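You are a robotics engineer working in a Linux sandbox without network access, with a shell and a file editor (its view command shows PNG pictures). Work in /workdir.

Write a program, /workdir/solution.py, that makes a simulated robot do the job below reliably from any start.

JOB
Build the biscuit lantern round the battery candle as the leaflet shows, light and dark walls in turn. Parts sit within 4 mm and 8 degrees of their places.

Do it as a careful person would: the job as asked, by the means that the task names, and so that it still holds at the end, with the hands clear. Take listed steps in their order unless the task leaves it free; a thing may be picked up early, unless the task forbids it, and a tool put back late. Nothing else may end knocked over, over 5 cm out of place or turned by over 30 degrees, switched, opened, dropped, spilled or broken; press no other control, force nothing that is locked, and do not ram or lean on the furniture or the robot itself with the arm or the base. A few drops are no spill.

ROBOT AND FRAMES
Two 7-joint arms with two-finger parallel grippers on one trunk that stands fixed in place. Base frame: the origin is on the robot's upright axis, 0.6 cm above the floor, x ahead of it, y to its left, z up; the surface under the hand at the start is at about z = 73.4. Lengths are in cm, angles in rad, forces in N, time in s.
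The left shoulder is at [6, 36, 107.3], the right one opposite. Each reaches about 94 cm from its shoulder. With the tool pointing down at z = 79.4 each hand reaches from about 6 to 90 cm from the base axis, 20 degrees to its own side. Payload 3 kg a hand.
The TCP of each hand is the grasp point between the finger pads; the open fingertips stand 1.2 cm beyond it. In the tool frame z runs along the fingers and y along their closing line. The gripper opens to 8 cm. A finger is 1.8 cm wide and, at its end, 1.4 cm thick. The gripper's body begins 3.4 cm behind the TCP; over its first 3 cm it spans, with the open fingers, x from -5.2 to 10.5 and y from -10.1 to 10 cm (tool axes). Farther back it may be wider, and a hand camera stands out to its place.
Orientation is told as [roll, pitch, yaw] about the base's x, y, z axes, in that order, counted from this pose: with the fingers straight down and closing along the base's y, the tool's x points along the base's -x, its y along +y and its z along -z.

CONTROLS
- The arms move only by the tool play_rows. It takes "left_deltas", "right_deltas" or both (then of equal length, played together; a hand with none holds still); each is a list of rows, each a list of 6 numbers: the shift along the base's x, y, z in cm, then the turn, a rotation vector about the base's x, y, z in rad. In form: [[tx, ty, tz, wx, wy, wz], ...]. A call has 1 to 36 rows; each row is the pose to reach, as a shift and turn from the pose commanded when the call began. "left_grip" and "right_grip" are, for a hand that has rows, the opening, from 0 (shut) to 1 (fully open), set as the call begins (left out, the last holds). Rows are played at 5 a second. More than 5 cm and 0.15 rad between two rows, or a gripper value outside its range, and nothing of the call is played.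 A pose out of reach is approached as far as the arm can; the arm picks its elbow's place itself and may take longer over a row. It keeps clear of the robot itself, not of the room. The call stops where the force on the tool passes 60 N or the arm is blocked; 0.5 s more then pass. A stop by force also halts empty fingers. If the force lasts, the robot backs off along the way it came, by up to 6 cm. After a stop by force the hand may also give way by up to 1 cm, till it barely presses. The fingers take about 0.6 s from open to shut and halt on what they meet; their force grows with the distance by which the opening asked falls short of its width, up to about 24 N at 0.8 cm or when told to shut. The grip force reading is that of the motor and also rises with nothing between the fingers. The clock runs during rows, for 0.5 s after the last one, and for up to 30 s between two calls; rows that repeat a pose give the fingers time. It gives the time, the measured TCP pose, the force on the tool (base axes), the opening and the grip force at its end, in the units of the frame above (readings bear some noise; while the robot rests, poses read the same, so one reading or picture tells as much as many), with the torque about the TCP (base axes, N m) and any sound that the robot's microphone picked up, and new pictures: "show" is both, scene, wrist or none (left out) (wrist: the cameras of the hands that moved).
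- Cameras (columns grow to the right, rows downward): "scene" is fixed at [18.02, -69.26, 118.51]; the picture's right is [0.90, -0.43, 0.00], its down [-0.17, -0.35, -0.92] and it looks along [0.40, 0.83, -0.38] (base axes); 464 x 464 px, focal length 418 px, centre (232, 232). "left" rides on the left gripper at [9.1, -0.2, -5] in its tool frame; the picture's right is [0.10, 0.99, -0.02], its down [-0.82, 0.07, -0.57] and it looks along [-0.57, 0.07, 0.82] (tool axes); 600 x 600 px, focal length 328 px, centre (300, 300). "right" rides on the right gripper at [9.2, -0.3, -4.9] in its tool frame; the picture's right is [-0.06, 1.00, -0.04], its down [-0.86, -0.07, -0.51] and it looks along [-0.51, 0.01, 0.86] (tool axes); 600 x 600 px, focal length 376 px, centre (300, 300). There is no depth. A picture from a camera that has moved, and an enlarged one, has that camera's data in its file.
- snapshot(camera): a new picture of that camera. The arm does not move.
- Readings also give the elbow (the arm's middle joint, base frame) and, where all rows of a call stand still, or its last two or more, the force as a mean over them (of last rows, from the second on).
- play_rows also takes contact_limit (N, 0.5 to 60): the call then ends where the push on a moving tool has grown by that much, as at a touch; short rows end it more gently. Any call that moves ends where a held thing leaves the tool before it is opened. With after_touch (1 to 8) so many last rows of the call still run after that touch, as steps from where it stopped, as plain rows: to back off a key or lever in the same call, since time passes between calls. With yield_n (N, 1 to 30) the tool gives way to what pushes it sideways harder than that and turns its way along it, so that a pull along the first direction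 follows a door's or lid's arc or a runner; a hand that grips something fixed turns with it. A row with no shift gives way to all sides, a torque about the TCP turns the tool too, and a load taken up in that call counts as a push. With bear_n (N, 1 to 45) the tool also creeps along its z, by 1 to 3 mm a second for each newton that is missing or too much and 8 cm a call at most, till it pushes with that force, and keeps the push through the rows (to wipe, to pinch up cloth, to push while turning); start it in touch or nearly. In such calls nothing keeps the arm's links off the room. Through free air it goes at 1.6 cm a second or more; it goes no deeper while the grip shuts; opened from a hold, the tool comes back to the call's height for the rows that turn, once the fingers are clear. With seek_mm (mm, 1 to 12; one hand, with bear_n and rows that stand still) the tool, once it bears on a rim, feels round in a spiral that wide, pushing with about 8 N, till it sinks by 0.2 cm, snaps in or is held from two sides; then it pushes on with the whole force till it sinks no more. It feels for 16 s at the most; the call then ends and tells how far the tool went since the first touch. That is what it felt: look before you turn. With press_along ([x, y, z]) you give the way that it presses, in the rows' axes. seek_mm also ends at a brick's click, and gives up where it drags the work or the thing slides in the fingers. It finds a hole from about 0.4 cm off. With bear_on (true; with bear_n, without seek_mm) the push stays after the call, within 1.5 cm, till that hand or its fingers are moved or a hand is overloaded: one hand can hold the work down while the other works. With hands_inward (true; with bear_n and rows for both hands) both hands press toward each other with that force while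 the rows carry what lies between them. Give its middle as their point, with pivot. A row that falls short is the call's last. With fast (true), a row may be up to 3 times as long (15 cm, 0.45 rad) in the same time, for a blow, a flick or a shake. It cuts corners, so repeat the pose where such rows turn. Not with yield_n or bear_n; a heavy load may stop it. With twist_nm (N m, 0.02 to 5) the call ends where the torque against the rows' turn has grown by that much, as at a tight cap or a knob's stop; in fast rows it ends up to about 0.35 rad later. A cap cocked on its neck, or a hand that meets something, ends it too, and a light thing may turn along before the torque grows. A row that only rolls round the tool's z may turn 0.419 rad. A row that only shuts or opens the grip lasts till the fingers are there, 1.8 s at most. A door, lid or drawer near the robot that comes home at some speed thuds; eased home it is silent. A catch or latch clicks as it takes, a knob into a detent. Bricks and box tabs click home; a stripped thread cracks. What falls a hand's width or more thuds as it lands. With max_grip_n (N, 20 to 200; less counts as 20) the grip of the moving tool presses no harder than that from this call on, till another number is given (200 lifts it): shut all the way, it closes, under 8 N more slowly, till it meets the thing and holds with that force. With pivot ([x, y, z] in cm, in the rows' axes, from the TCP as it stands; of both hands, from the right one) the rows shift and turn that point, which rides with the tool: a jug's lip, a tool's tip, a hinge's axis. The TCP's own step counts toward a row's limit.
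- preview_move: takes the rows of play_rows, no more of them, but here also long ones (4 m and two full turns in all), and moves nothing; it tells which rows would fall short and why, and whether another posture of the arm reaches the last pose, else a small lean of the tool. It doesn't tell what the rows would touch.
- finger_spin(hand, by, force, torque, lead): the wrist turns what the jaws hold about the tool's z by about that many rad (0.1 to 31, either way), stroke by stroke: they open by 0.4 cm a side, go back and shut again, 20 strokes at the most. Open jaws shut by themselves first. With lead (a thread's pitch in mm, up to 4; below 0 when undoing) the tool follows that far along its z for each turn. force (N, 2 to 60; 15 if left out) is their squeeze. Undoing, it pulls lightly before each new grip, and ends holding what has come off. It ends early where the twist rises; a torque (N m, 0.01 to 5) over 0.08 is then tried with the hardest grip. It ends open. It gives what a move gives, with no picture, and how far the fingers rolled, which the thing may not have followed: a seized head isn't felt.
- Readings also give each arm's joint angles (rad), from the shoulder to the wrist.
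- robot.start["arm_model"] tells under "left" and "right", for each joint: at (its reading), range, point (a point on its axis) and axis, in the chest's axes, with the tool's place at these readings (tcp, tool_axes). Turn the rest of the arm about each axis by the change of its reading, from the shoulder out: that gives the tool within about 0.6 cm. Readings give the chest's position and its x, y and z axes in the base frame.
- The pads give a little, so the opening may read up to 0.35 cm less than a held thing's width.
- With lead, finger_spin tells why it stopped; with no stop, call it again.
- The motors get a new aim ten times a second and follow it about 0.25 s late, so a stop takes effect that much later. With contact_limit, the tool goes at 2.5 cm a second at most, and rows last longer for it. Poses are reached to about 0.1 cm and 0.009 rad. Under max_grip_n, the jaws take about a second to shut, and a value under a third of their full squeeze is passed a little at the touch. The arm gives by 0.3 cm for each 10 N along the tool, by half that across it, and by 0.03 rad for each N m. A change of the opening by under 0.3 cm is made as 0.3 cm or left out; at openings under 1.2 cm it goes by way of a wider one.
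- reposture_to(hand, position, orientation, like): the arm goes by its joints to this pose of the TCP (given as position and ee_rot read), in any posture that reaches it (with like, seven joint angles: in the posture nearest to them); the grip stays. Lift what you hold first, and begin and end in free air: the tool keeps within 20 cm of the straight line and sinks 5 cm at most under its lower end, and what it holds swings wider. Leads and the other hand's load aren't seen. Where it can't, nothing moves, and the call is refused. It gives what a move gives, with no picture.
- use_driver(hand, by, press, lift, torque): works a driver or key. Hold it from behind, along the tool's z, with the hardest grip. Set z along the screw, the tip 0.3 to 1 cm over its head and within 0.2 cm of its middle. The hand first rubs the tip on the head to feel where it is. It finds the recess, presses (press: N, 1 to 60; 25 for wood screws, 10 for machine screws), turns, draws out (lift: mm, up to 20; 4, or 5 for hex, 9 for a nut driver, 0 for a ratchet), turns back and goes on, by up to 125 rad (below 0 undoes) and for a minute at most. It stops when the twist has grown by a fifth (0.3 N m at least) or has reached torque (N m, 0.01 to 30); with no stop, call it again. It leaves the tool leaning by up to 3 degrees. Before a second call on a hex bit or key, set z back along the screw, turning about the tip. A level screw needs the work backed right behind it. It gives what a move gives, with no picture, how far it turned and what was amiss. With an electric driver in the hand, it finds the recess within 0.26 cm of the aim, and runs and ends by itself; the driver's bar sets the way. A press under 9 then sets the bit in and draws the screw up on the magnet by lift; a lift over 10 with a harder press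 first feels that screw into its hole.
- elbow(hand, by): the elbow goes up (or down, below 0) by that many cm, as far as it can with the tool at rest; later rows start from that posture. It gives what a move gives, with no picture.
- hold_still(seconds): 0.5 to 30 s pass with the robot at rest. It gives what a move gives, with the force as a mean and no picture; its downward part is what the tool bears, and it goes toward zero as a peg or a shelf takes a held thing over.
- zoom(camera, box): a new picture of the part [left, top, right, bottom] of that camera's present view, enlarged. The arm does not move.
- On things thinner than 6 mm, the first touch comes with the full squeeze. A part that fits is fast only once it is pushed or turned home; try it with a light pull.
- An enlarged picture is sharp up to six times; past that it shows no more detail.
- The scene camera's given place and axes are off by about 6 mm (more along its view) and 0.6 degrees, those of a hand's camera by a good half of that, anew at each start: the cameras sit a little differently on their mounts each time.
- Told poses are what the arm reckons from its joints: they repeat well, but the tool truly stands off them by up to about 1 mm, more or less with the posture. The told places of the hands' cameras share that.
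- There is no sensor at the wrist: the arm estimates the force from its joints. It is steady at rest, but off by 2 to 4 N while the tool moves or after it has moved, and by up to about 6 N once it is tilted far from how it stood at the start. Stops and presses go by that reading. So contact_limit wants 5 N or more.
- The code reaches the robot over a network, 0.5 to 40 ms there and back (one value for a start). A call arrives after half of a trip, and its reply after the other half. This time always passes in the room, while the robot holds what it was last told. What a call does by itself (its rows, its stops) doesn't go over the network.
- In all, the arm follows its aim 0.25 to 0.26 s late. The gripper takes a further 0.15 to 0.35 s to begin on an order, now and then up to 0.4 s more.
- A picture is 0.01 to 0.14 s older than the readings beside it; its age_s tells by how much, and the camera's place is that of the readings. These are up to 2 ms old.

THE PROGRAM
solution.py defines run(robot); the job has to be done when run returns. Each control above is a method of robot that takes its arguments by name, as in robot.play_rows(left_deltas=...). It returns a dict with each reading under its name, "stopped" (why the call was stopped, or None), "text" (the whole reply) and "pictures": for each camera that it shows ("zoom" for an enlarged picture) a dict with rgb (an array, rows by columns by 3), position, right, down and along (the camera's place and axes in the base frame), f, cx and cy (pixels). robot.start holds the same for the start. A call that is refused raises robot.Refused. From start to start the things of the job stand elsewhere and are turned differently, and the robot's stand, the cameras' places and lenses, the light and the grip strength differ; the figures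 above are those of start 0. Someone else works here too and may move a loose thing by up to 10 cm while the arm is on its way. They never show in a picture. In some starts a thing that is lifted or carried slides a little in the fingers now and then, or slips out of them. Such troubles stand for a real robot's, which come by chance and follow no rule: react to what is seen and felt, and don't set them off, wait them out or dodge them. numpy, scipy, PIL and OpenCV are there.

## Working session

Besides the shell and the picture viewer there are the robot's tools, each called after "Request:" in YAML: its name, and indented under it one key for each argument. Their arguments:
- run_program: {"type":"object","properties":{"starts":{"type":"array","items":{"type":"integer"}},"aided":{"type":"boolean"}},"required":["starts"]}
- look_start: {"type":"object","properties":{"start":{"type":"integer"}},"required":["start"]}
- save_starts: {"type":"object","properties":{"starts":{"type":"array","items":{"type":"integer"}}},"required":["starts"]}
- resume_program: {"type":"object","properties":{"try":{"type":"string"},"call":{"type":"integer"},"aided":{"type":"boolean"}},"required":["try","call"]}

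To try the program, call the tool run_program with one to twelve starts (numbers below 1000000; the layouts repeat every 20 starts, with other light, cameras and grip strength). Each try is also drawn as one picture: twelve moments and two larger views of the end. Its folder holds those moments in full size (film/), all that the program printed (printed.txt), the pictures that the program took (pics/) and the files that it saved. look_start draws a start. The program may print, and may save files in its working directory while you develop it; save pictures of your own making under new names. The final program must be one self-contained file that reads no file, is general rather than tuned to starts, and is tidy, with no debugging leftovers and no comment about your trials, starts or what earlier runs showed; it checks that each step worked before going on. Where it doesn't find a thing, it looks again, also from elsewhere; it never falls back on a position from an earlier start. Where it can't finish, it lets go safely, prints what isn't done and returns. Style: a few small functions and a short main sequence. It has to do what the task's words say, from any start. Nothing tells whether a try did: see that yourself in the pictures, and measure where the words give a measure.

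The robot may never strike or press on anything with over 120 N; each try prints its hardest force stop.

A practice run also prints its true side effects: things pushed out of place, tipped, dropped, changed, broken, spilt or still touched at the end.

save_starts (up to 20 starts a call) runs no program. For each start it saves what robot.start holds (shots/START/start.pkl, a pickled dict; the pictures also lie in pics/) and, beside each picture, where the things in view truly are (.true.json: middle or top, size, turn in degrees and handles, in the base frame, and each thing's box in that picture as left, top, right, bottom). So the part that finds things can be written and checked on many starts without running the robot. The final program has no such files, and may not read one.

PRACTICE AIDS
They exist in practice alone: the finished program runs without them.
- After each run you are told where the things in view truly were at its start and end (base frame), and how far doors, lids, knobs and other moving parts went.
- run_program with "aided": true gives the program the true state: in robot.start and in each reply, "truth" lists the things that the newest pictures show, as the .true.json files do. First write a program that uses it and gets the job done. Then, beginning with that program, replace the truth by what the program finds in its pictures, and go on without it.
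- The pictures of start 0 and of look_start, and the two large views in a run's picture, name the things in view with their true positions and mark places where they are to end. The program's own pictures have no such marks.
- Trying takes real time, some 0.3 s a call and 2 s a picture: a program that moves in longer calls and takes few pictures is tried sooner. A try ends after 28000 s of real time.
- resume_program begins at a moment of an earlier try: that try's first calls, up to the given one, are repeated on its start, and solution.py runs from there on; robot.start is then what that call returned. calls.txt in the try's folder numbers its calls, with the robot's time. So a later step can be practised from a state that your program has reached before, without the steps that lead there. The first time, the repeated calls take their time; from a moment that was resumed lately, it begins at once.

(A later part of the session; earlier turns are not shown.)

```bash
cd /workdir && cat src/a_geometry.py src/b_parts.py src/c_vision.py
```

```text
import contextlib
import copy
import functools
import itertools
from collections import Counter
from dataclasses import dataclass

import cv2
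import numpy as np
from numpy.linalg import inv, norm
from scipy import ndimage, optimize
from scipy.spatial import cKDTree
from scipy.spatial.transform import Rotation

X, Y, Z = np.eye(3)
DOWN = np.diag([-1.0, 1, -1, 1])
TABLE = 73.4


class Trouble(Exception):
    """A step did not go as planned."""


# ---------------------------------------------------------------- geometry

def frame(shift=(0, 0, 0), turn=(0, 0, 0)):
    """4 x 4 pose from a shift and a rotation vector, or a stack of poses from stacks of them."""
    shift, turn = np.broadcast_arrays(np.asarray(shift, float), np.asarray(turn, float))
    pose = np.zeros(shift.shape[:-1] + (4, 4))
    pose[..., :3, :3] = Rotation.from_rotvec(turn.reshape(-1, 3).copy()).as_matrix().reshape(shift.shape + (3,))
    pose[..., :3, 3], pose[..., 3, 3] = shift, 1
    return pose


def turn_of(pose):
    return Rotation.from_matrix(pose[..., :3, :3].reshape(-1, 3, 3)).as_rotvec().reshape(pose.shape[:-2] + (3,))


def twist_of(pose):
    return np.r_[pose[:3, 3], turn_of(pose)]


def moved(pose, points):
    return np.asarray(points) @ np.swapaxes(pose[..., :3, :3], -1, -2) + pose[..., None, :3, 3]


def raised(pose, height):
    return frame(np.multiply.outer(height, Z)) @ pose


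def spun(angle, axis=Z):
    return frame(turn=np.multiply.outer(angle, axis))


def unit(vectors):
    return vectors / np.maximum(norm(vectors, axis=-1, keepdims=True), 1e-9)


def swing(a, b):
    """Shortest rotation vector that takes the direction a to b."""
    axis = np.cross(a, b)
    return unit(axis) * np.arctan2(norm(axis, axis=-1), np.sum(a * b, axis=-1))[..., None]


def circle(count):
    return np.arange(count) * 2 * np.pi / count


def lathe(profile, sides=32):
    """Vertex grid of a solid turned from an anticlockwise (radius, height) outline; a flat faces x."""
    radius, height = np.array(profile, float).T[:, :, None]
    angle = (np.arange(sides + 1) + 0.5) * 2 * np.pi / sides
    radius = radius / np.cos(np.pi / sides)
    return np.stack([radius * np.cos(angle), radius * np.sin(angle), height + 0 * angle], axis=-1)


def box(low, high):
    low, high = np.array(low, float), np.array(high, float)
    return (lathe([(0, -1), (1, -1), (1, 1), (0, 1)], 4) + 1) / 2 * (high - low) + low


class Shape:
    """Solids as triangles, points on their edges (with the two faces' normals) and points on their faces."""

    def __init__(self, *grids, spacing=0.25):
        triangles, edges, skin = [], [], []
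        for solid, grid in enumerate(grids):
            a, b = grid[:, :-1], grid[:, 1:]
            c, d = np.roll(b, -1, axis=0), np.roll(a, -1, axis=0)
            normals = unit(np.cross(c - a, d - b))
            for i, j in np.argwhere(norm(normals, axis=-1) > 0.5):
                p, q, r, s, normal = a[i, j], b[i, j], c[i, j], d[i, j], normals[i, j]
                triangles += [(p, q, r), (p, r, s)]
                for end, other in (q, normals[i - 1, j]), (s, normals[i, j - 1]):
                    edges += [(p + t * (end - p), unit(end - p), normal, other)
                              for t in self.steps(norm(end - p), spacing)]
                skin += [np.r_[(p + u * (q - p)) * (1 - v) + (s + u * (r - s)) * v, normal, solid]
                         for v in self.steps(norm(s - p), spacing)
                         for u in self.steps(norm((q - p) * (1 - v) + (r - s) * v), spacing)]
        self.triangles, self.edges, self.skin = np.array(triangles), np.array(edges), np.array(skin)
        self.corners = np.unique(self.triangles.reshape(-1, 3).round(4), axis=0)
        self.points = np.vstack([self.corners, self.edges[:, 0], self.skin[:, :3]])
        self.middle = (self.corners.min(axis=0) + self.corners.max(axis=0)) / 2
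        self.radius = norm(self.corners - self.middle, axis=1).max()

    @staticmethod
    def steps(length, spacing):
        count = int(np.ceil(length / spacing - 1e-6))
        return (np.arange(count) + 0.5) / max(count, 1)

    def outline(self, pose, eye, screens=()):
        """Edge points that show from eye, their directions, and the outward normal of those on the silhouette."""
        point, along, first, second = np.swapaxes(self.edges, 0, 1)
        sight = moved(inv(pose), [eye]) - point
        facing = np.sum(first * sight, axis=1) > 0, np.sum(second * sight, axis=1) > 0
        rim = facing[0] != facing[1]
        crease = (np.sum(first * second, axis=1) < 0.3) | (abs((first - second) @ pose[2, :3]) > 0.55)
        keep = np.flatnonzero(rim | crease & facing[0])
        keep = keep[~hidden(eye, moved(pose, point[keep]), np.vstack([moved(pose, self.triangles), *screens]))]
        return point[keep], along[keep], (unit(first + second) * rim[:, None])[keep]


def hidden(eye, points, triangles):
    """Which points lie behind one of the triangles, seen from eye."""
    corners = triangles - eye
    sides = np.cross(np.roll(corners, -1, axis=1), np.roll(corners, -2, axis=1))
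    volume = np.sum(sides[:, 0] * corners[:, 0], axis=1)
    real = abs(volume) > 1e-4
    u, v, w = np.float32(sides[real] / volume[real, None, None]).swapaxes(0, 1) @ np.float32(points - eye).T
    return ((u >= 0) & (v >= 0) & (w >= 0) & (u + v + w > 1.002)).any(axis=0)


# ---------------------------------------------------------------- the kit (cm, at scale 1; z = 0 is a part's foot)

FLOOR, RAIL, SLOT, WALL_HEIGHT = 1.82, 3.0, 4.8, 8.77
BOARD_MIDDLE, BOARD_HALF, BOARD_THICKNESS = np.array([-2, 0]), np.array([17.5, 31]), 1.2
PLUG, DECK, TUBE, RING_HEIGHT = 0.8, 1.4, 6.6, 1.3
CEILING = FLOOR + WALL_HEIGHT - 0.68


def disc(radius, low, high, sides=32):
    return lathe([(0, low), (radius, low), (radius, high), (0, high)], sides)


def ring(radius):
    return [lathe([(0.85, 0), (radius - 0.06, 0), (radius, 0.06), (radius, 1.24), (radius - 0.06, 1.3), (0.85, 1.3)])]


def crescent():
    angle = np.linspace(-1, 1, 25)[:, None]
    outer = 1.98 * (np.sin(2.26 * angle) * X - np.cos(2.26 * angle) * Z) + 4.78 * Z
    inner = 1.54 * (np.sin(1.71 * angle) * X - np.cos(1.71 * angle) * Z) + 5.78 * Z
    return [np.array([outer + 0.34 * Y, outer - 0.34 * Y, inner - 0.34 * Y, inner + 0.34 * Y]), disc(0.28, 0, 2.8, 12)]


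def edge_grips(*heights):
    """Grips across a flat part's edges, also askew for when it lies tilted."""
    return [(height, 1.35 - 1.8 * abs(skew), circle(2) + np.pi / 2 + skew, 2 + 6 * abs(skew))
            for skew in (0, 0.2, -0.2, 0.35, -0.35) for height in heights]


WALL = [box((-2.29, -0.3, 0), (2.29, 0.3, WALL_HEIGHT))]
SOLIDS = {
    "holders": [box((x + side - 0.3, y - 2, 0), (x + side + 0.3, y + 2, 1.4))
                for x in (-10.4, -2.6, 5.2) for y in (16.4, 25) for side in (-0.66, 0.66)]
    + [disc(1.1, 0, 1.4, 12) + [-14.5, -26.5, 0]],
    "base": [lathe([(5.135, FLOOR), (5.608, FLOOR), (5.608, RAIL), (5.305, RAIL), (5.135, 2.83)], 6),
             lathe([(3.992, FLOOR), (4.468, FLOOR), (4.468, 2.84), (4.308, RAIL), (3.992, RAIL)], 6),
             lathe([(1.915, FLOOR), (2.353, FLOOR), (2.353, 2.39), (2.04, 2.39), (1.915, 2.265)]),
             disc(6.39, 1.19, FLOOR, 6), disc(8, 0, 1.19, 48)],
    "candle": [lathe([(0, 0), (1.8, 0), (1.8, 1.74), (1.72, 1.82), (0, 1.82)]),
               lathe([(0, 1.82), (0.22, 1.82), (0.4, 2.4), (0.28, 2.95), (0.05, 3.5), (0, 3.5)], 12)],
    "star wall": WALL,
    "arch wall": WALL,
    "roof": [disc(5.99, PLUG, DECK, 6), disc(4.3, 0, PLUG, 6),
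             lathe([(0.35, DECK), (0.7, DECK), (0.7, 6.48), (0.58, TUBE), (0.43, TUBE), (0.35, 6.5)], 20)],
    "large ring": ring(2.8),
    "small ring": ring(2.1),
    "dome": [lathe([(0.83, 0), (1.66, 0), (1.77, 0.55), (1.73, 1.15), (1.48, 1.75), (1.1, 2.2), (0.83, 2.2)])],
    "crescent": crescent(),
}
# Colour of a face that looks up: log of green against white, of red against green, of green against blue.
TONES = {"base": (-0.1, 0.02, 0.02), "candle": (-0.18, 0.03, 0.05), "star wall": (-0.45, 0.28, 0.67),
         "arch wall": (-1.33, 0.43, 0.45), "roof": (-0.44, 0.25, 0.64), "large ring": (-1.37, 0.43, 0.43),
         "small ring": (-0.4, 0.25, 0.64), "dome": (-0.47, 0.35, -0.08), "crescent": (-0.29, 0.26, 1.22)}
# Grips: height on the part, how much higher the fingers may still take it, the hand's headings, how awkward it is.
ROUND, FACES = circle(24), circle(2)
WALL_GRIPS = [(7.8, 0.4, FACES, 0), (7, 1.2, FACES, 1), (4.4, 1.6, FACES, 1.5)] + edge_grips(7.5, 6, 4.4, 2.8, 1.3)
RING_GRIPS = [(0.65, 1.3, ROUND, 0)]
GRIPS = {"candle": [(1.9, 0.6, ROUND, 0), (2.3, 0.2, ROUND, 0), (0.9, 0.4, ROUND, 0)],
         "star wall": WALL_GRIPS, "arch wall": WALL_GRIPS, "roof": [(4.6, 1.0, ROUND, 0)],
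         "large ring": RING_GRIPS, "small ring": RING_GRIPS, "dome": [(0.75, 1.05, ROUND, 0)],
         "crescent": [(4.1, 0.4, FACES, 0)] + edge_grips(4.78)}
# Seats: the place on the base, the headings that count, how deep the part goes in, how far it may slide home by itself.
SEATS = {"candle": ((FLOOR + 0.08) * Z, ROUND, 0.5, 0.1),
         "star wall": (FLOOR * Z - SLOT * X, circle(3), RAIL - FLOOR, 0.1),
         "arch wall": (FLOOR * Z + SLOT * X, circle(3), RAIL - FLOOR, 0.1),
         "roof": (CEILING * Z, circle(6), 0.68, 0.1),
         "large ring": ((CEILING + DECK) * Z, ROUND, TUBE - DECK, 1.1),
         "small ring": ((CEILING + DECK + RING_HEIGHT) * Z, ROUND, TUBE - DECK - RING_HEIGHT, 1.1),
         "dome": ((CEILING + DECK + 2 * RING_HEIGHT) * Z, ROUND, TUBE - DECK - 2 * RING_HEIGHT, 1.1),
         "crescent": ((CEILING + TUBE - 2.3) * Z, circle(1), 2.3, 0.6)}
WALLS = "star wall", "arch wall"
# The flat parts, and on how many sides they can lie.
FLAT = {"star wall": 4, "arch wall": 4, "crescent": 2}
STEPS = ["candle"] + 3 * ["star wall"] + 3 * ["arch wall"] + ["roof", "large ring", "small ring", "dome", "crescent"]


@dataclass(eq=False)
class Thing:
    kind: str
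    shape: Shape
    pose: np.ndarray

    @property
    def middle(self):
        return moved(self.pose, [self.shape.middle])[0]


# ---------------------------------------------------------------- seeing

class View:
    """One picture with its camera's pose and white, and the triangles of the hands that screen it."""

    def __init__(self, picture, pose, white, screens):
        self.rgb = np.asarray(picture["rgb"], np.float32)
        self.pose, self.f = pose, picture["f"]
        self.centre = np.array([picture["cx"], picture["cy"]]) - 0.5
        self.white, self.screens = white, screens

    def project(self, points):
        local = (points - self.pose[:3, 3]) @ self.pose[:3, :3]
        return local[..., :2] / np.maximum(local[..., 2:], 0.1) * self.f + self.centre

    def shows(self, pixels):
        return ((pixels > 2) & (pixels < len(self.rgb) - 3)).all(axis=-1)

    def colours(self, pixels):
        """Colours at these pixels, as shares of white."""
        grid = pixels.reshape(len(pixels), -1, 2).astype(np.float32)
        found = cv2.remap(self.rgb, grid, None, cv2.INTER_LINEAR, borderMode=cv2.BORDER_REPLICATE)
        return found.reshape(pixels.shape[:-1] + (3,)) / self.white.astype(np.float32)

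    def edge_field(self, pixels, faint):
        """Strength (0 to 1) and doubled direction of the edges on this grid of pixels, as complex numbers."""
        flat = np.sqrt(self.colours(pixels))
        vivid = 2 * flat - 1.4 * flat.mean(axis=2, keepdims=True)
        slope = (cv2.Sobel(vivid, -1, 0, 1) + 1j * cv2.Sobel(vivid, -1, 1, 0)) / 4
        return -np.sum(slope ** 2, axis=2) / (np.sum(abs(slope) ** 2, axis=2) + faint ** 2)


def edge_profiles(view, shape, pose, step, span, screens):
    """Contrast across each visible model edge, in steps (cm), and how a small motion of the part shifts that edge."""
    point, along, outward = shape.outline(pose, view.pose[:3, 3], view.screens + list(screens))
    keep = np.flatnonzero(view.shows(view.project(moved(pose, point))))
    if len(keep) < 8:
        return np.zeros((0, 2 * span + 1)), np.zeros((0, 6))
    keep = keep[::1 + len(keep) // 500]
    point, along = moved(pose, point[keep]), along[keep] @ pose[:3, :3].T
    pixel = view.project(point)
    scale = view.f / np.mean((point - view.pose[:3, 3]) @ view.pose[:3, 2])
    tangent = unit(view.project(point + 0.01 * along) - pixel)
    normal = tangent[:, ::-1] * [1, -1]
    motions = [X, Y, Z] + [np.cross(axis, point - pose[:3, 3]) for axis in (X, Y, Z)]
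    shifts = [np.sum((view.project(point + 1e-3 * m) - pixel) * normal, axis=1) / scale / 1e-3 for m in motions]

    def strip(offset):
        across = (np.arange(-span, span + 1) * step * scale + offset)[:, None, None] * normal[:, None, None]
        beside = np.linspace(-1, 1, 4)[:, None] * np.clip(0.08 * scale, 1, 4) * tangent[:, None, None]
        return view.colours(pixel[:, None, None] + across + beside).mean(axis=2)

    half = max(0.7 * step * scale, 1.2)
    change = np.sqrt(strip(half)) - np.sqrt(strip(-half))
    return norm(2 * change - 1.4 * change.mean(axis=2, keepdims=True), axis=2), np.array(shifts).T


def nudged(pose, twist):
    """The pose shifted, and turned about its own origin, in base axes."""
    return frame(pose[:3, 3] + twist[:3], twist[3:]) @ frame(-pose[:3, 3]) @ pose


def best_twist(support, shifts, start, spread):
    """Random search for the motion that puts most edges on their support; unit is the allowed give."""
    rng = np.random.default_rng(0)
    rows, span = np.arange(len(support)), support.shape[1] // 2
    best, cover = start, np.eye(6) * spread ** 2
    for count in 3000, 700, 700, 700:
        trials = np.vstack([best, rng.multivariate_normal(best, cover, count)])
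        index = np.clip(np.rint((trials - start) @ shifts.T), -span, span).astype(int) + span
        score = support[rows, index].mean(axis=1) - 0.002 * np.sum(trials ** 2, axis=1)
        elite = trials[np.argsort(-score)[:25]]
        best, cover = elite[0], np.cov(elite.T) * 0.7
    return best


def fit(shape, pose, views, give, screens=(), steps=(0.1, 0.05, 0.025, 0.012, 0.012)):
    """Pose that lays the model's edges on those in the pictures, and the share of edges that are met.

    give: six twists (columns, or their diagonal) by which the pose may well be off."""
    give, x, quality = np.diag(give) if np.ndim(give) == 1 else give, np.zeros(6), 0.0
    for stage, step in enumerate(steps):
        span = 24 if stage == 0 else 12
        found = [edge_profiles(view, shape, nudged(pose, give @ x), step, span, screens) for view in views]
        contrast, shifts = np.vstack([f[0] for f in found]), np.vstack([f[1] for f in found]) @ give / step
        if len(contrast) == 0:
            return pose, 0.0
        support = contrast ** 2 / (contrast ** 2 + 0.05 ** 2)
        if step > 0.02:
            spread = min(1.0, span / 3 / np.sqrt(np.mean(np.sum(shifts ** 2, axis=1))))
            x = best_twist(ndimage.gaussian_filter1d(support, 0.8, axis=1), shifts, x, spread)
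            continue
        offsets, rows = np.arange(-span, span + 1), np.arange(len(contrast))
        contrast = ndimage.gaussian_filter1d(contrast, 1, axis=1)
        peaks = (contrast == ndimage.maximum_filter1d(contrast, 3, axis=1)) * (abs(offsets) < span) * support
        index = np.argmax(peaks * np.exp(-(offsets / 7) ** 2), axis=1)
        wanted = offsets[index] + shifts @ x
        for _ in range(8):
            weight = peaks[rows, index] / (1 + ((wanted - shifts @ x) / 2.5) ** 2)
            x = np.linalg.solve(shifts.T * weight @ shifts + 40 * np.eye(6), shifts.T * weight @ wanted)
        quality = np.mean(peaks[rows, index] * (abs(wanted - shifts @ x) < 7))
    return nudged(pose, give @ x), quality


def upside_down(wall, scale, views):
    """Whether the line of white icing that marks a wall's foot shows at the top of its model."""
    band = np.mgrid[-1.8:1.8:37j, 0.3:1, 1.2:2:9j].reshape(3, -1).T
    band, white = band[abs(band[:, 0]) > 0.9], np.zeros(2)
    for view in views:
        sight = unit(moved(inv(wall.pose), [view.pose[:3, 3]])[0])
        foot = band * [1, np.sign(sight[1]), 1]
        ends = np.array([foot, WALL_HEIGHT * Z + foot * [1, 1, -1]]) * scale
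        blue = view.colours(view.project(moved(wall.pose, ends)))[..., 2]
        white += sight[1] ** 2 * np.ptp(np.percentile(blue, [30, 90], axis=1), axis=0)
    return white[1] > 1.3 * white[0]
```

```bash
cd /workdir && cat src/d_find.py src/e_arm.py src/f_setup.py
```

```text
def alike(kind, colours, upness=1.0):
    """How near these colours are to that of the kind, on faces that look up by so much."""
    tone = np.log(colours + 0.02) @ [[0, 1, 0], [1, -1, 1], [0, 0, -1]] + 0.75 * (1 - upness) * X
    misses = (np.minimum(tone, 1.35) - TONES[kind]) / [0.55, 0.12, 0.14 + 0.12 * abs(TONES[kind][2])]
    return np.exp(-0.5 * np.sum(misses ** 2, axis=-1)).astype(np.float32)


def likeness(kind, shape, pose, views):
    """Share of the part's faces that show in its colour."""
    skin = shape.skin[shape.skin[:, 6] == 0]
    skin = skin[::1 + len(skin) // 300]
    points, normals = moved(pose, skin[:, :3]), skin[:, 3:6] @ pose[:3, :3].T
    met, seen = 0, 1e-9
    for view in views:
        sight, pixels = view.pose[:3, 3] - points, view.project(points)
        area = np.maximum(np.sum(normals * sight, axis=1), 0) / norm(sight, axis=1) ** 3 * view.shows(pixels)
        met, seen = met + area @ alike(kind, view.colours(pixels), normals[:, 2:]), seen + area.sum()
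    return met / seen


class Survey:
    """Pictures laid over each other on level sheets above the board; things are sharp on the sheet at their height."""
    CELL = np.array([0.2, 0.2, 0.4])

    def __init__(self, views, board):
        self.views, self.board, self.sheets = views, board, {}
        self.grid = np.mgrid[-140:115, -200:200, 0:1].T[0].swapaxes(0, 1) * self.CELL

    def sheet(self, level):
        """Mean colours and mean field of edges."""
        if level not in self.sheets:
            points = moved(self.board, self.grid + level * self.CELL * Z)
            colours, field, cover = 0, 0, 1e-12
            for view in self.views:
                pixels = view.project(points)
                weight = view.shows(pixels) / np.sum((points - view.pose[:3, 3]) ** 2, axis=2) ** 2
                field = field + weight * view.edge_field(pixels, 0.07)
                colours, cover = colours + weight[..., None] * np.sqrt(view.colours(pixels)), cover + weight
            self.sheets[level] = np.float32(colours / cover[..., None]) ** 2, np.complex64(field / cover)
        return self.sheets[level]

    def match(self, shape, rest, edges, stain):
        """How well the part's top outline and colour are met at each cell, with the part posed as rest."""
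        def some(rows, count):
            return np.rint(np.random.default_rng(0).permutation(rows)[:count]).astype(int)

        point, along, _ = shape.outline(rest, 500 * Z)
        along = along @ rest[:3, :3].T
        rim = some(np.c_[moved(rest, point) / self.CELL, np.arctan2(along[:, 1], along[:, 0]) * 8 / np.pi], 60)
        faces = some(moved(rest, shape.skin[shape.skin[:, 3:6] @ rest[2, :3] > 0.4, :3]) / self.CELL, 20)
        outline = sum(np.roll(edges(level, way % 8), (-i, -j), (0, 1)) for i, j, level, way in rim)
        colour = sum(np.roll(stain(level), (-i, -j), (0, 1)) for i, j, level in faces)
        return outline / len(rim) * np.sqrt(colour / len(faces))

    def peaks(self, kind, shape, poses, count):
        """Scores and poses of the best matches, one for a place, with the part in any of the poses at any cell."""
        edges = functools.lru_cache(64)(lambda level, way: np.float32((self.sheet(level)[1] / 1j ** (way / 2)).real))
        stain = functools.cache(lambda level: alike(kind, self.sheet(level)[0]))
        best, which = 0, 0
        for index, pose in enumerate(poses):
            score = self.match(shape, pose, edges, stain)
            best, which = np.maximum(best, score), np.where(score > best, index, which)
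        order = np.argsort(-(best * (best == ndimage.maximum_filter(best, 7))).ravel())[:count]
        return [(best[i, j], self.board @ frame(self.grid[i, j]) @ poses[which[i, j]])
                for i, j in zip(*np.unravel_index(order, best.shape))]


def rests(kind, shape, table, fallen):
    """Ways in which a part stands or leans on the board's edge, or else lies, with its middle over the origin."""
    if kind == "base":
        ways = [(0, circle(12) / 6, [0])]
    elif kind == "roof":
        ways = [(0.2 * X, circle(24), [table, 0])] if fallen else [(0, circle(12) / 6, [table, 0])]
    elif kind in FLAT and fallen:
        ways = [(np.pi / 2 * X, circle(36), [table, 0, 0.8, 1.5]), (np.pi / 2 * Y, circle(36) / 2, [table, 0]),
                (0, circle(24) / 2, [table])]
    elif kind in FLAT:
        ways = [(0, circle(24) / 2, [0])]
    elif fallen:
        ways = [(tilt * X, circle(12), [table, 0, 1.6]) for tilt in (0.3, 0.7, np.pi / 2, 1.9, 2.4)]
        ways += [(tilt * X, [0], np.arange(table, 3.5, 0.4)) for tilt in (0, np.pi)]
    else:
        ways = [(0, [0], [table, 0]), (0.3 * X, circle(4), [table]), (0.6 * X, circle(4), [table])]
    turned = [(spun(heading) @ frame(turn=tilt) @ frame(-shape.middle), ground)
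              for tilt, headings, grounds in ways for ground in grounds for heading in headings]
    return [raised(pose, ground - moved(pose, shape.corners)[:, 2].min()) for pose, ground in turned]


def level_outlines(views, middle):
    """Points, round the middle, on the outlines of whatever stands there: bent edges on which the views agree."""
    grid, found = np.mgrid[-14:14:0.2, -14:14:0.2, 0:1].T[0] + middle, []
    for height in np.arange(0.4, 11, 0.4):
        field = np.mean([view.edge_field(view.project(grid + height * Z), 0.03) for view in views], axis=0)
        lines, count = ndimage.label(abs(field) > 0.6, np.ones((3, 3)))
        length, *way = (ndimage.sum_labels(a, lines, range(count + 1)) for a in (abs(field), field.real, field.imag))
        found.append(grid[(lines > 0) & ((length - np.hypot(*way))[lines] > 8)] + height * Z)
    return np.vstack(found)


# ---------------------------------------------------------------- the arms

FINGER = Shape(box((-0.9, 0, -0.7), (0.9, 1.4, 1.2)), box((-1, 0.2, -3.4), (1, 2.4, -0.7)), spacing=0.8)
PALM = Shape(box((-2.3, -10.2, -5), (2.3, 10.2, -3.4)), box((-5.4, -1.8, -8), (-2.3, 1.8, -3.9)), spacing=0.95)
WRIST = Shape(box((-3.2, -10.2, -9.7), (3.2, 10.2, -5)), disc(5, -28, -9.7, 8), spacing=2.5)
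CAMERA = Shape(box((-1.9, -2, -3.4), (2.5, 2, 1.1)), box((-6, -0.8, -5), (-1.9, 0.8, -1)), spacing=1.0)
TOUCH = 0.3


class Arm:
    """One arm with its gripper and hand camera."""

    def __init__(self, robot, side):
        self.robot, self.side, self.sign = robot, side, 1 if side == "left" else -1
        self.model = {key: np.array(value) for key, value in robot.start["arm_model"][side].items()}
        self.chest = np.array(robot.start["chest position"])
        self.shoulder = self.chest + self.model["point"][0]
        self.home = frame(self.shoulder + [36, 8 * self.sign, 0]) @ DOWN
        self.read(robot.start)
        picture = robot.start["pictures"][side]
        camera = frame(picture["position"])
        camera[:3, :3] = np.transpose([picture["right"], picture["down"], picture["along"]])
        self.mount = inv(self.pose) @ frame(camera[:3, 3], turn_of(camera))
        self.f, self.width, self.white = picture["f"], len(picture["rgb"]), np.full(3, 180.0)
        self.aim, self.other, self.held, self.hold = self.pose, None, None, None
        self.rng = np.random.default_rng(0)

    def read(self, reply):
        turn = Rotation.from_euler("xyz", reply[self.side + "_ee_rot"]).as_rotvec()
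        self.pose = frame(reply[self.side + "_position"], turn) @ DOWN
        self.joints = np.array(reply[self.side + "_joint angles"])
        self.gap, self.squeeze = reply[self.side + "_finger_gap"], reply[self.side + "_finger_force"]

    def points(self, gap):
        """Points all over the hand, in the tool's frame."""
        finger = FINGER.points + gap / 2 * Y
        return np.vstack([finger, finger * [1, -1, 1], PALM.points, WRIST.points, CAMERA.points + self.mount[:3, 3]])

    def screen(self, pose, gap):
        finger = FINGER.triangles + gap / 2 * Y
        return moved(pose, np.vstack([finger, finger * [1, -1, 1], PALM.triangles, WRIST.triangles]))

    def bearing(self, point):
        return np.arctan2(point[..., 1] - self.shoulder[1], point[..., 0] - self.shoulder[0])

    def split(self, pose):
        """Place, lean and heading of the tool; the heading is counted within the wrist's range."""
        lean = swing(-Z, pose[..., :3, 2])
        middle = self.bearing(pose[..., :3, 3] - 20 * pose[..., :3, 2]) + self.sign * self.model["range"][6].mean()
        heading = (turn_of(frame(turn=-lean) @ pose @ DOWN)[..., 2] - middle + np.pi) % (2 * np.pi) - np.pi + middle
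        return np.concatenate([pose[..., :3, 3], lean, heading[..., None]], axis=-1)

    def forward(self, joints):
        """Tool poses, and the joints' axes and places, for rows of joint angles."""
        pose, axes, points = frame(np.tile(self.chest, (len(joints), 1))), [], []
        for angle, axis, point in zip((joints - self.model["at"]).T, unit(self.model["axis"]), self.model["point"]):
            axes.append(pose[:, :3, :3] @ axis)
            points.append(moved(pose, [point])[:, 0])
            pose = pose @ frame(point, angle[:, None] * axis) @ frame(-point)
        tool = frame(self.model["tcp"])
        tool[:3, :3] = self.model["tool_axes"].T
        return pose @ tool, np.array(axes), np.array(points)

    def solve(self, poses):
        """Which poses are reached, elbow up and with room to spare, and points along the arm in each of them."""
        low, high = (self.model["range"] + [0.2, -0.2]).T
        low[3] = 0.85
        bearing = self.bearing(poses[:, :3, 3])
        joints = np.tile([0, 0.4, 0, 1.7, 0, 1.0, 0], (len(poses), 1))
        joints[:, 0], joints[:, 6] = -self.sign * bearing, self.sign * (self.split(poses)[:, 6] - bearing)
        for _ in range(18):
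            pose, axes, points = self.forward(joints)
            error = np.c_[(poses - pose)[:, :3, 3] / 30, turn_of(poses @ inv(pose))]
            jacobian = np.concatenate([np.cross(axes, pose[:, :3, 3] - points) / 30, axes], axis=2).transpose(1, 2, 0)
            jacobian[:, :, 2] *= 0.3
            back = jacobian.transpose(0, 2, 1)
            change = (back @ np.linalg.solve(jacobian @ back + 0.003 * np.eye(6), error[..., None]))[..., 0]
            joints = np.clip(joints + np.clip(change, -0.4, 0.4) * [1, 1, 0.3, 1, 1, 1, 1], low, high)
        hand = moved(poses, [[0, 0, -15], [0, 7, -6], [0, -7, -6], [7, 0, -6], [0, 0, 0]])
        limbs = np.concatenate([np.linspace(points[3], points[5], 6, axis=1), hand], axis=1)
        return norm(error, axis=1) < 0.003, limbs, joints

    def forearm(self, joints):
        """Points on the underside of the forearm and wrist, for rows of joint angles."""
        _, axes, points = self.forward(joints)
        sides = np.stack([unit(points[3] - points[5]), axes[5]], axis=1)
        return points[5][:, None] + np.mgrid[-2:24:2.5, -12:13:3].reshape(2, -1).T @ sides - 6 * Z

    def path(self, stops, pace):
        """Poses, one for each row, from the first stop through the others at up to pace cm a row."""
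        stops, rows = self.split(np.array(stops)), []
        for start, way in zip(stops, np.diff(stops, axis=0)):
            count = int(np.ceil(max(0.1, norm(way[:3]) / pace, (norm(way[3:6]) + abs(way[6])) / 0.14)))
            rows += [start + way * (i + 1) / count for i in range(count)]
        rows = np.array(rows)
        return frame(rows[:, :3], rows[:, 3:6]) @ spun(rows[:, 6]) @ DOWN

    def play(self, goals, pace, **options):
        """Go through the goals; gives the reason why they were not reached, or None."""
        for _ in range(4):
            reason = self.play_once(goals, pace, **options)
            if not (reason and "left the tool" in reason and (not self.held or self.grips())):
                break
        return reason

    def play_once(self, goals, pace, gap=None, **options):
        poses = self.path([self.aim, *goals], pace)
        if gap is not None:
            options[self.side + "_grip"] = float(np.clip(gap / 8, 0, 1))
        for rows in np.array_split(poses, (len(poses) + 35) // 36):
            deltas = np.c_[(rows - self.aim)[:, :3, 3], turn_of(rows @ inv(self.aim))]
            reply = self.robot.play_rows(**{self.side + "_deltas": deltas.tolist()}, **options)
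            self.read(reply)
            if self.held:
                self.held.pose = self.pose @ self.hold
            miss = twist_of(inv(rows[-1]) @ self.pose)
            if reply["stopped"] or norm(miss[:3]) > 0.5 or norm(miss[3:]) > 0.04:
                self.aim = self.pose
                return reply["stopped"] or "it fell short"
            self.aim = rows[-1] @ frame(0.2 * miss[:3], 0.2 * miss[3:])
        return None

    def move(self, *goals, pace=4.0, **options):
        reason = self.play(goals, pace, **options)
        if reason:
            raise Trouble(f"the {self.side} arm stopped: {reason}")

    def jaws(self, gap):
        rows = {self.side + "_deltas": [[0] * 6], self.side + "_grip": float(min(gap / 8, 1))}
        self.read(self.robot.play_rows(**rows))

    def feel(self, readings=4):
        """Mean squeeze of the jaws once they have come to rest."""
        forces = []
        for _ in range(readings):
            self.read(self.robot.hold_still(seconds=0.5))
            forces.append(self.squeeze)
        return np.mean(forces[1:])

    def grips(self):
        return self.squeeze > 2 * TOUCH or self.feel(10) > TOUCH / 2

    def pinch(self, width, once):
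        """Grip with a few newtons; gives whether the jaws bear on something of about this width.

        Jaws that stall more than half a millimetre from the opening asked squeeze hard, which crushes biscuit.
        A change of 0.22 cm is made as 0.3 cm, so they bear on the part without being asked to pass its width.
        With once, the first hold is kept, since the part would topple if it were let go."""
        if width < 1:
            return self.pinch_thin(width, once)
        self.jaws(width + (0.46 if once else 0.55))
        touched = np.inf
        for attempt in range(10):
            self.jaws(self.gap - 0.3)
            self.jaws(self.gap - 0.22)
            force = self.feel()
            if force > 0.6 and once or force > 1.7 - 0.08 * attempt and touched - self.gap < 0.06:
                return True
            if self.gap < 0.94 * width - 0.2:
                break
            touched = self.gap if force > 0.6 else np.inf
            self.jaws(self.gap + 0.5)
        return False

    def poise(self, width):
        """The jaws move by whole millimetres: stir them till they stand where that takes them just past a thin part."""
        for stir in range(60):
            if abs((self.gap - max(width - 0.015, 0.59)) % 0.1 - 0.066) > 0.013 + 0.0003 * stir:
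                self.jaws(self.rng.uniform(0.85, 0.95) if self.gap > 1.03 else self.rng.uniform(1.1, 1.19))
            elif self.gap < 1.3:
                self.jaws(1.6)
            else:
                return

    def pinch_thin(self, width, once):
        for enough in [TOUCH] * 2 if once else [1.0, 0.8, 0.6, 0.5, 0.4]:
            self.poise(width)
            self.feel()
            self.jaws(max(width - 0.015, 0.57))
            if self.feel() > enough:
                return True
            self.jaws(1.15)
            self.jaws(0.95)
        return False

    def picture(self, target=None, radius=None):
        """The hand camera's whole view, or an enlarged one of a ball round the target."""
        camera, window = self.pose @ self.mount, [0, 0, self.width, self.width]
        if target is not None:
            local = moved(inv(camera), [target])[0]
            half = int(np.clip(radius * norm(local) / local[2] ** 2 * self.f, self.width / 12, self.width / 2))
            u, v = np.clip(local[:2] / local[2] * self.f + self.width / 2, half, self.width - half).astype(int).tolist()
            window = [u - half, v - half, u + half, v + half]
        picture = self.robot.zoom(camera=self.side, box=window)["pictures"]["zoom"]
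        return View(picture, camera, self.white, [arm.screen(arm.pose, arm.gap) for arm in (self, self.other)])

    def facing(self, target, turned, distance):
        """Poses, turned so from pointing down, in which the camera sees the target clear of the fingers."""
        return frame(target) @ turned @ DOWN @ frame(-self.mount[:3, 3] - distance * unit(Z - 0.38 * X))

    def vantage(self, target, heading, distance, lean=0.0):
        """Reachable pose that shows the target to the camera; the tool leans outward as far as it has to."""
        across = np.cross(unit((target - self.shoulder) * [1, 1, 0]), Z)
        poses = self.facing(target, spun(np.arange(lean, 1.0, 0.1), across) @ spun(heading), distance)
        return poses[np.argmax(self.solve(poses)[0])]

    def park(self):
        """Go aside, and take the elbow-up posture again if the arm has strayed from it."""
        if norm(self.aim - self.home) > 1:
            self.play([raised(self.aim, max(0, self.home[2, 3] - self.aim[2, 3] - 8))], 4)
            if self.play([self.home], 4) or abs(self.joints[2]) > 0.4:
                self.reposture(self.home)

    def reposture(self, pose):
        angles = Rotation.from_matrix((pose @ DOWN)[:3, :3]).as_euler("xyz")
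        with contextlib.suppress(self.robot.Refused):
            self.read(self.robot.reposture_to(hand=self.side, position=pose[:3, 3].tolist(),
                                              orientation=angles.tolist(), like=self.solve(pose[None])[2][0].tolist()))
            self.aim = self.pose


# ---------------------------------------------------------------- finding the base and truing the cameras

def spot_base(view, height):
    """How well the white double ring of the base shows on a level plane at this height, where, and how large."""
    cell, best = 0.25, (0, None, 1)
    ground = np.stack(np.meshgrid(np.arange(30, 105, cell), np.arange(-45, 50, cell), height, indexing="ij"), -1)[:, :, 0]
    pixels = view.project(ground)
    blue = ndimage.gaussian_filter(view.colours(pixels)[..., 2] * view.shows(pixels), 1.2)
    spread = np.sqrt(ndimage.uniform_filter(blue ** 2, 61) - ndimage.uniform_filter(blue, 61) ** 2 + 0.002)
    radius = np.hypot(*np.mgrid[-30:31, -30:31]) * cell
    for size in np.arange(0.84, 1.13, 0.02):
        pattern = np.interp(radius / size, [1.5, 2.1, 2.7, 3.5, 4.2, 4.8, 5.5, 6.5], [0, 0.8, 0, 0, 1, 0.6, 1, 0])
        score = cv2.filter2D(blue, -1, (pattern - pattern.mean()) / pattern.std() / pattern.size) / spread
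        best = max(best, (score.max(), ground.reshape(-1, 3)[score.argmax()], size), key=lambda found: found[0])
    return best


def seek_base(arms):
    """Rough place of the base's rails, from one outlook after another till they show clearly."""
    for ahead, aside, heading in (50, 26, 0.5), (56, 12, 0.1), (48, 30, 0), (62, 24, 1.0):
        found = []
        for arm in arms:
            arm.other.park()
            arm.move(frame([ahead, arm.sign * aside, 108], -arm.sign * heading * Z) @ DOWN)
            found.append(spot_base(arm.picture(), TABLE + 4))
        score, place, _ = max(found, key=lambda spot: spot[0])
        if score > 0.6:
            return place
    raise Trouble("the base was not found")


def sight_base(view, shape, height):
    """Pose of a base of scale 1 that fits this picture, or None."""
    score, place, size = spot_base(view, height)
    if score < 0.4:
        return None
    place = view.pose[:3, 3] + (place - view.pose[:3, 3]) / size
    give = np.diag([0.4, 0.4, 0, 0.01, 0.01, 0.07])
    give[:3, 2] = 0.03 * (place - view.pose[:3, 3])
    starts = frame(place - 2.6 * Z) @ spun(np.radians([-24, -12, 0, 12, 24]))
    pose, quality = max((fit(shape, start, [view], give) for start in starts), key=lambda found: found[1])
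    pose, quality = fit(shape, max(pose @ spun(circle(6)), key=np.trace), [view], give)
    return pose if quality > 0.6 else None


def sight_all_round(arm, shape, place):
    """(Arm, tool pose, base as the camera sees it) from several sides; the rails also give the camera's white."""
    rails = moved(spun(circle(6)), [[5.45, y, RAIL] for y in range(-2, 3)]).reshape(-1, 3)
    sightings, whites = [], []
    arm.other.park()
    for heading, distance, lean in (1.2, 25, 0), (0, 42, 0), (0, 30, 0.55), (0, 23, 0), (-1.5, 36, 0.4), (-2.9, 25, 0):
        arm.play([arm.vantage(place, arm.bearing(place) + arm.sign * heading, distance, lean)] * 3, pace=4)
        view = arm.picture(place - Z, 11)
        pose = sight_base(view, shape, place[2])
        if pose is not None:
            sightings.append((arm, arm.pose, inv(view.pose) @ pose))
            whites.append(view.colours(view.project(moved(pose, rails))) * view.white)
    if len(sightings) < 3:
        raise Trouble("the base does not show clearly")
    arm.white = np.percentile(np.vstack(whites), 75, axis=0)
    return sightings


def true_up(arms, sightings):
    """Pose and scale of the base on which the sightings agree once the cameras' mounts are corrected."""
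    def errors(x):
        mounts = {arm: arm.mount @ frame(fix[:3], fix[3:]) for arm, fix in zip(arms, x[5:].reshape(2, 6))}
        misses = [twist_of(inv(frame(x[:3], x[3] * Z)) @ tool @ mounts[arm] @ frame(seen[:3, 3] * x[4], turn_of(seen)))
                  for arm, tool, seen in sightings]
        return np.r_[np.ravel(misses / np.repeat([0.03, 0.0015], 3)), x[5:] / np.repeat([0.3, 0.006] * 2, 3)]

    arm, tool, seen = sightings[0]
    start = np.r_[twist_of(tool @ arm.mount @ seen)[[0, 1, 2, 5]], 1, np.zeros(12)]
    x = optimize.least_squares(errors, start, loss="soft_l1", f_scale=1.5, x_scale="jac").x
    if np.percentile(abs(errors(x)), 85) > 6:
        raise Trouble("the views of the base do not agree")
    for arm, fix in zip(arms, x[5:].reshape(2, 6)):
        arm.mount = arm.mount @ frame(fix[:3], fix[3:])
    return frame(x[:3], x[3] * Z), x[4]
```

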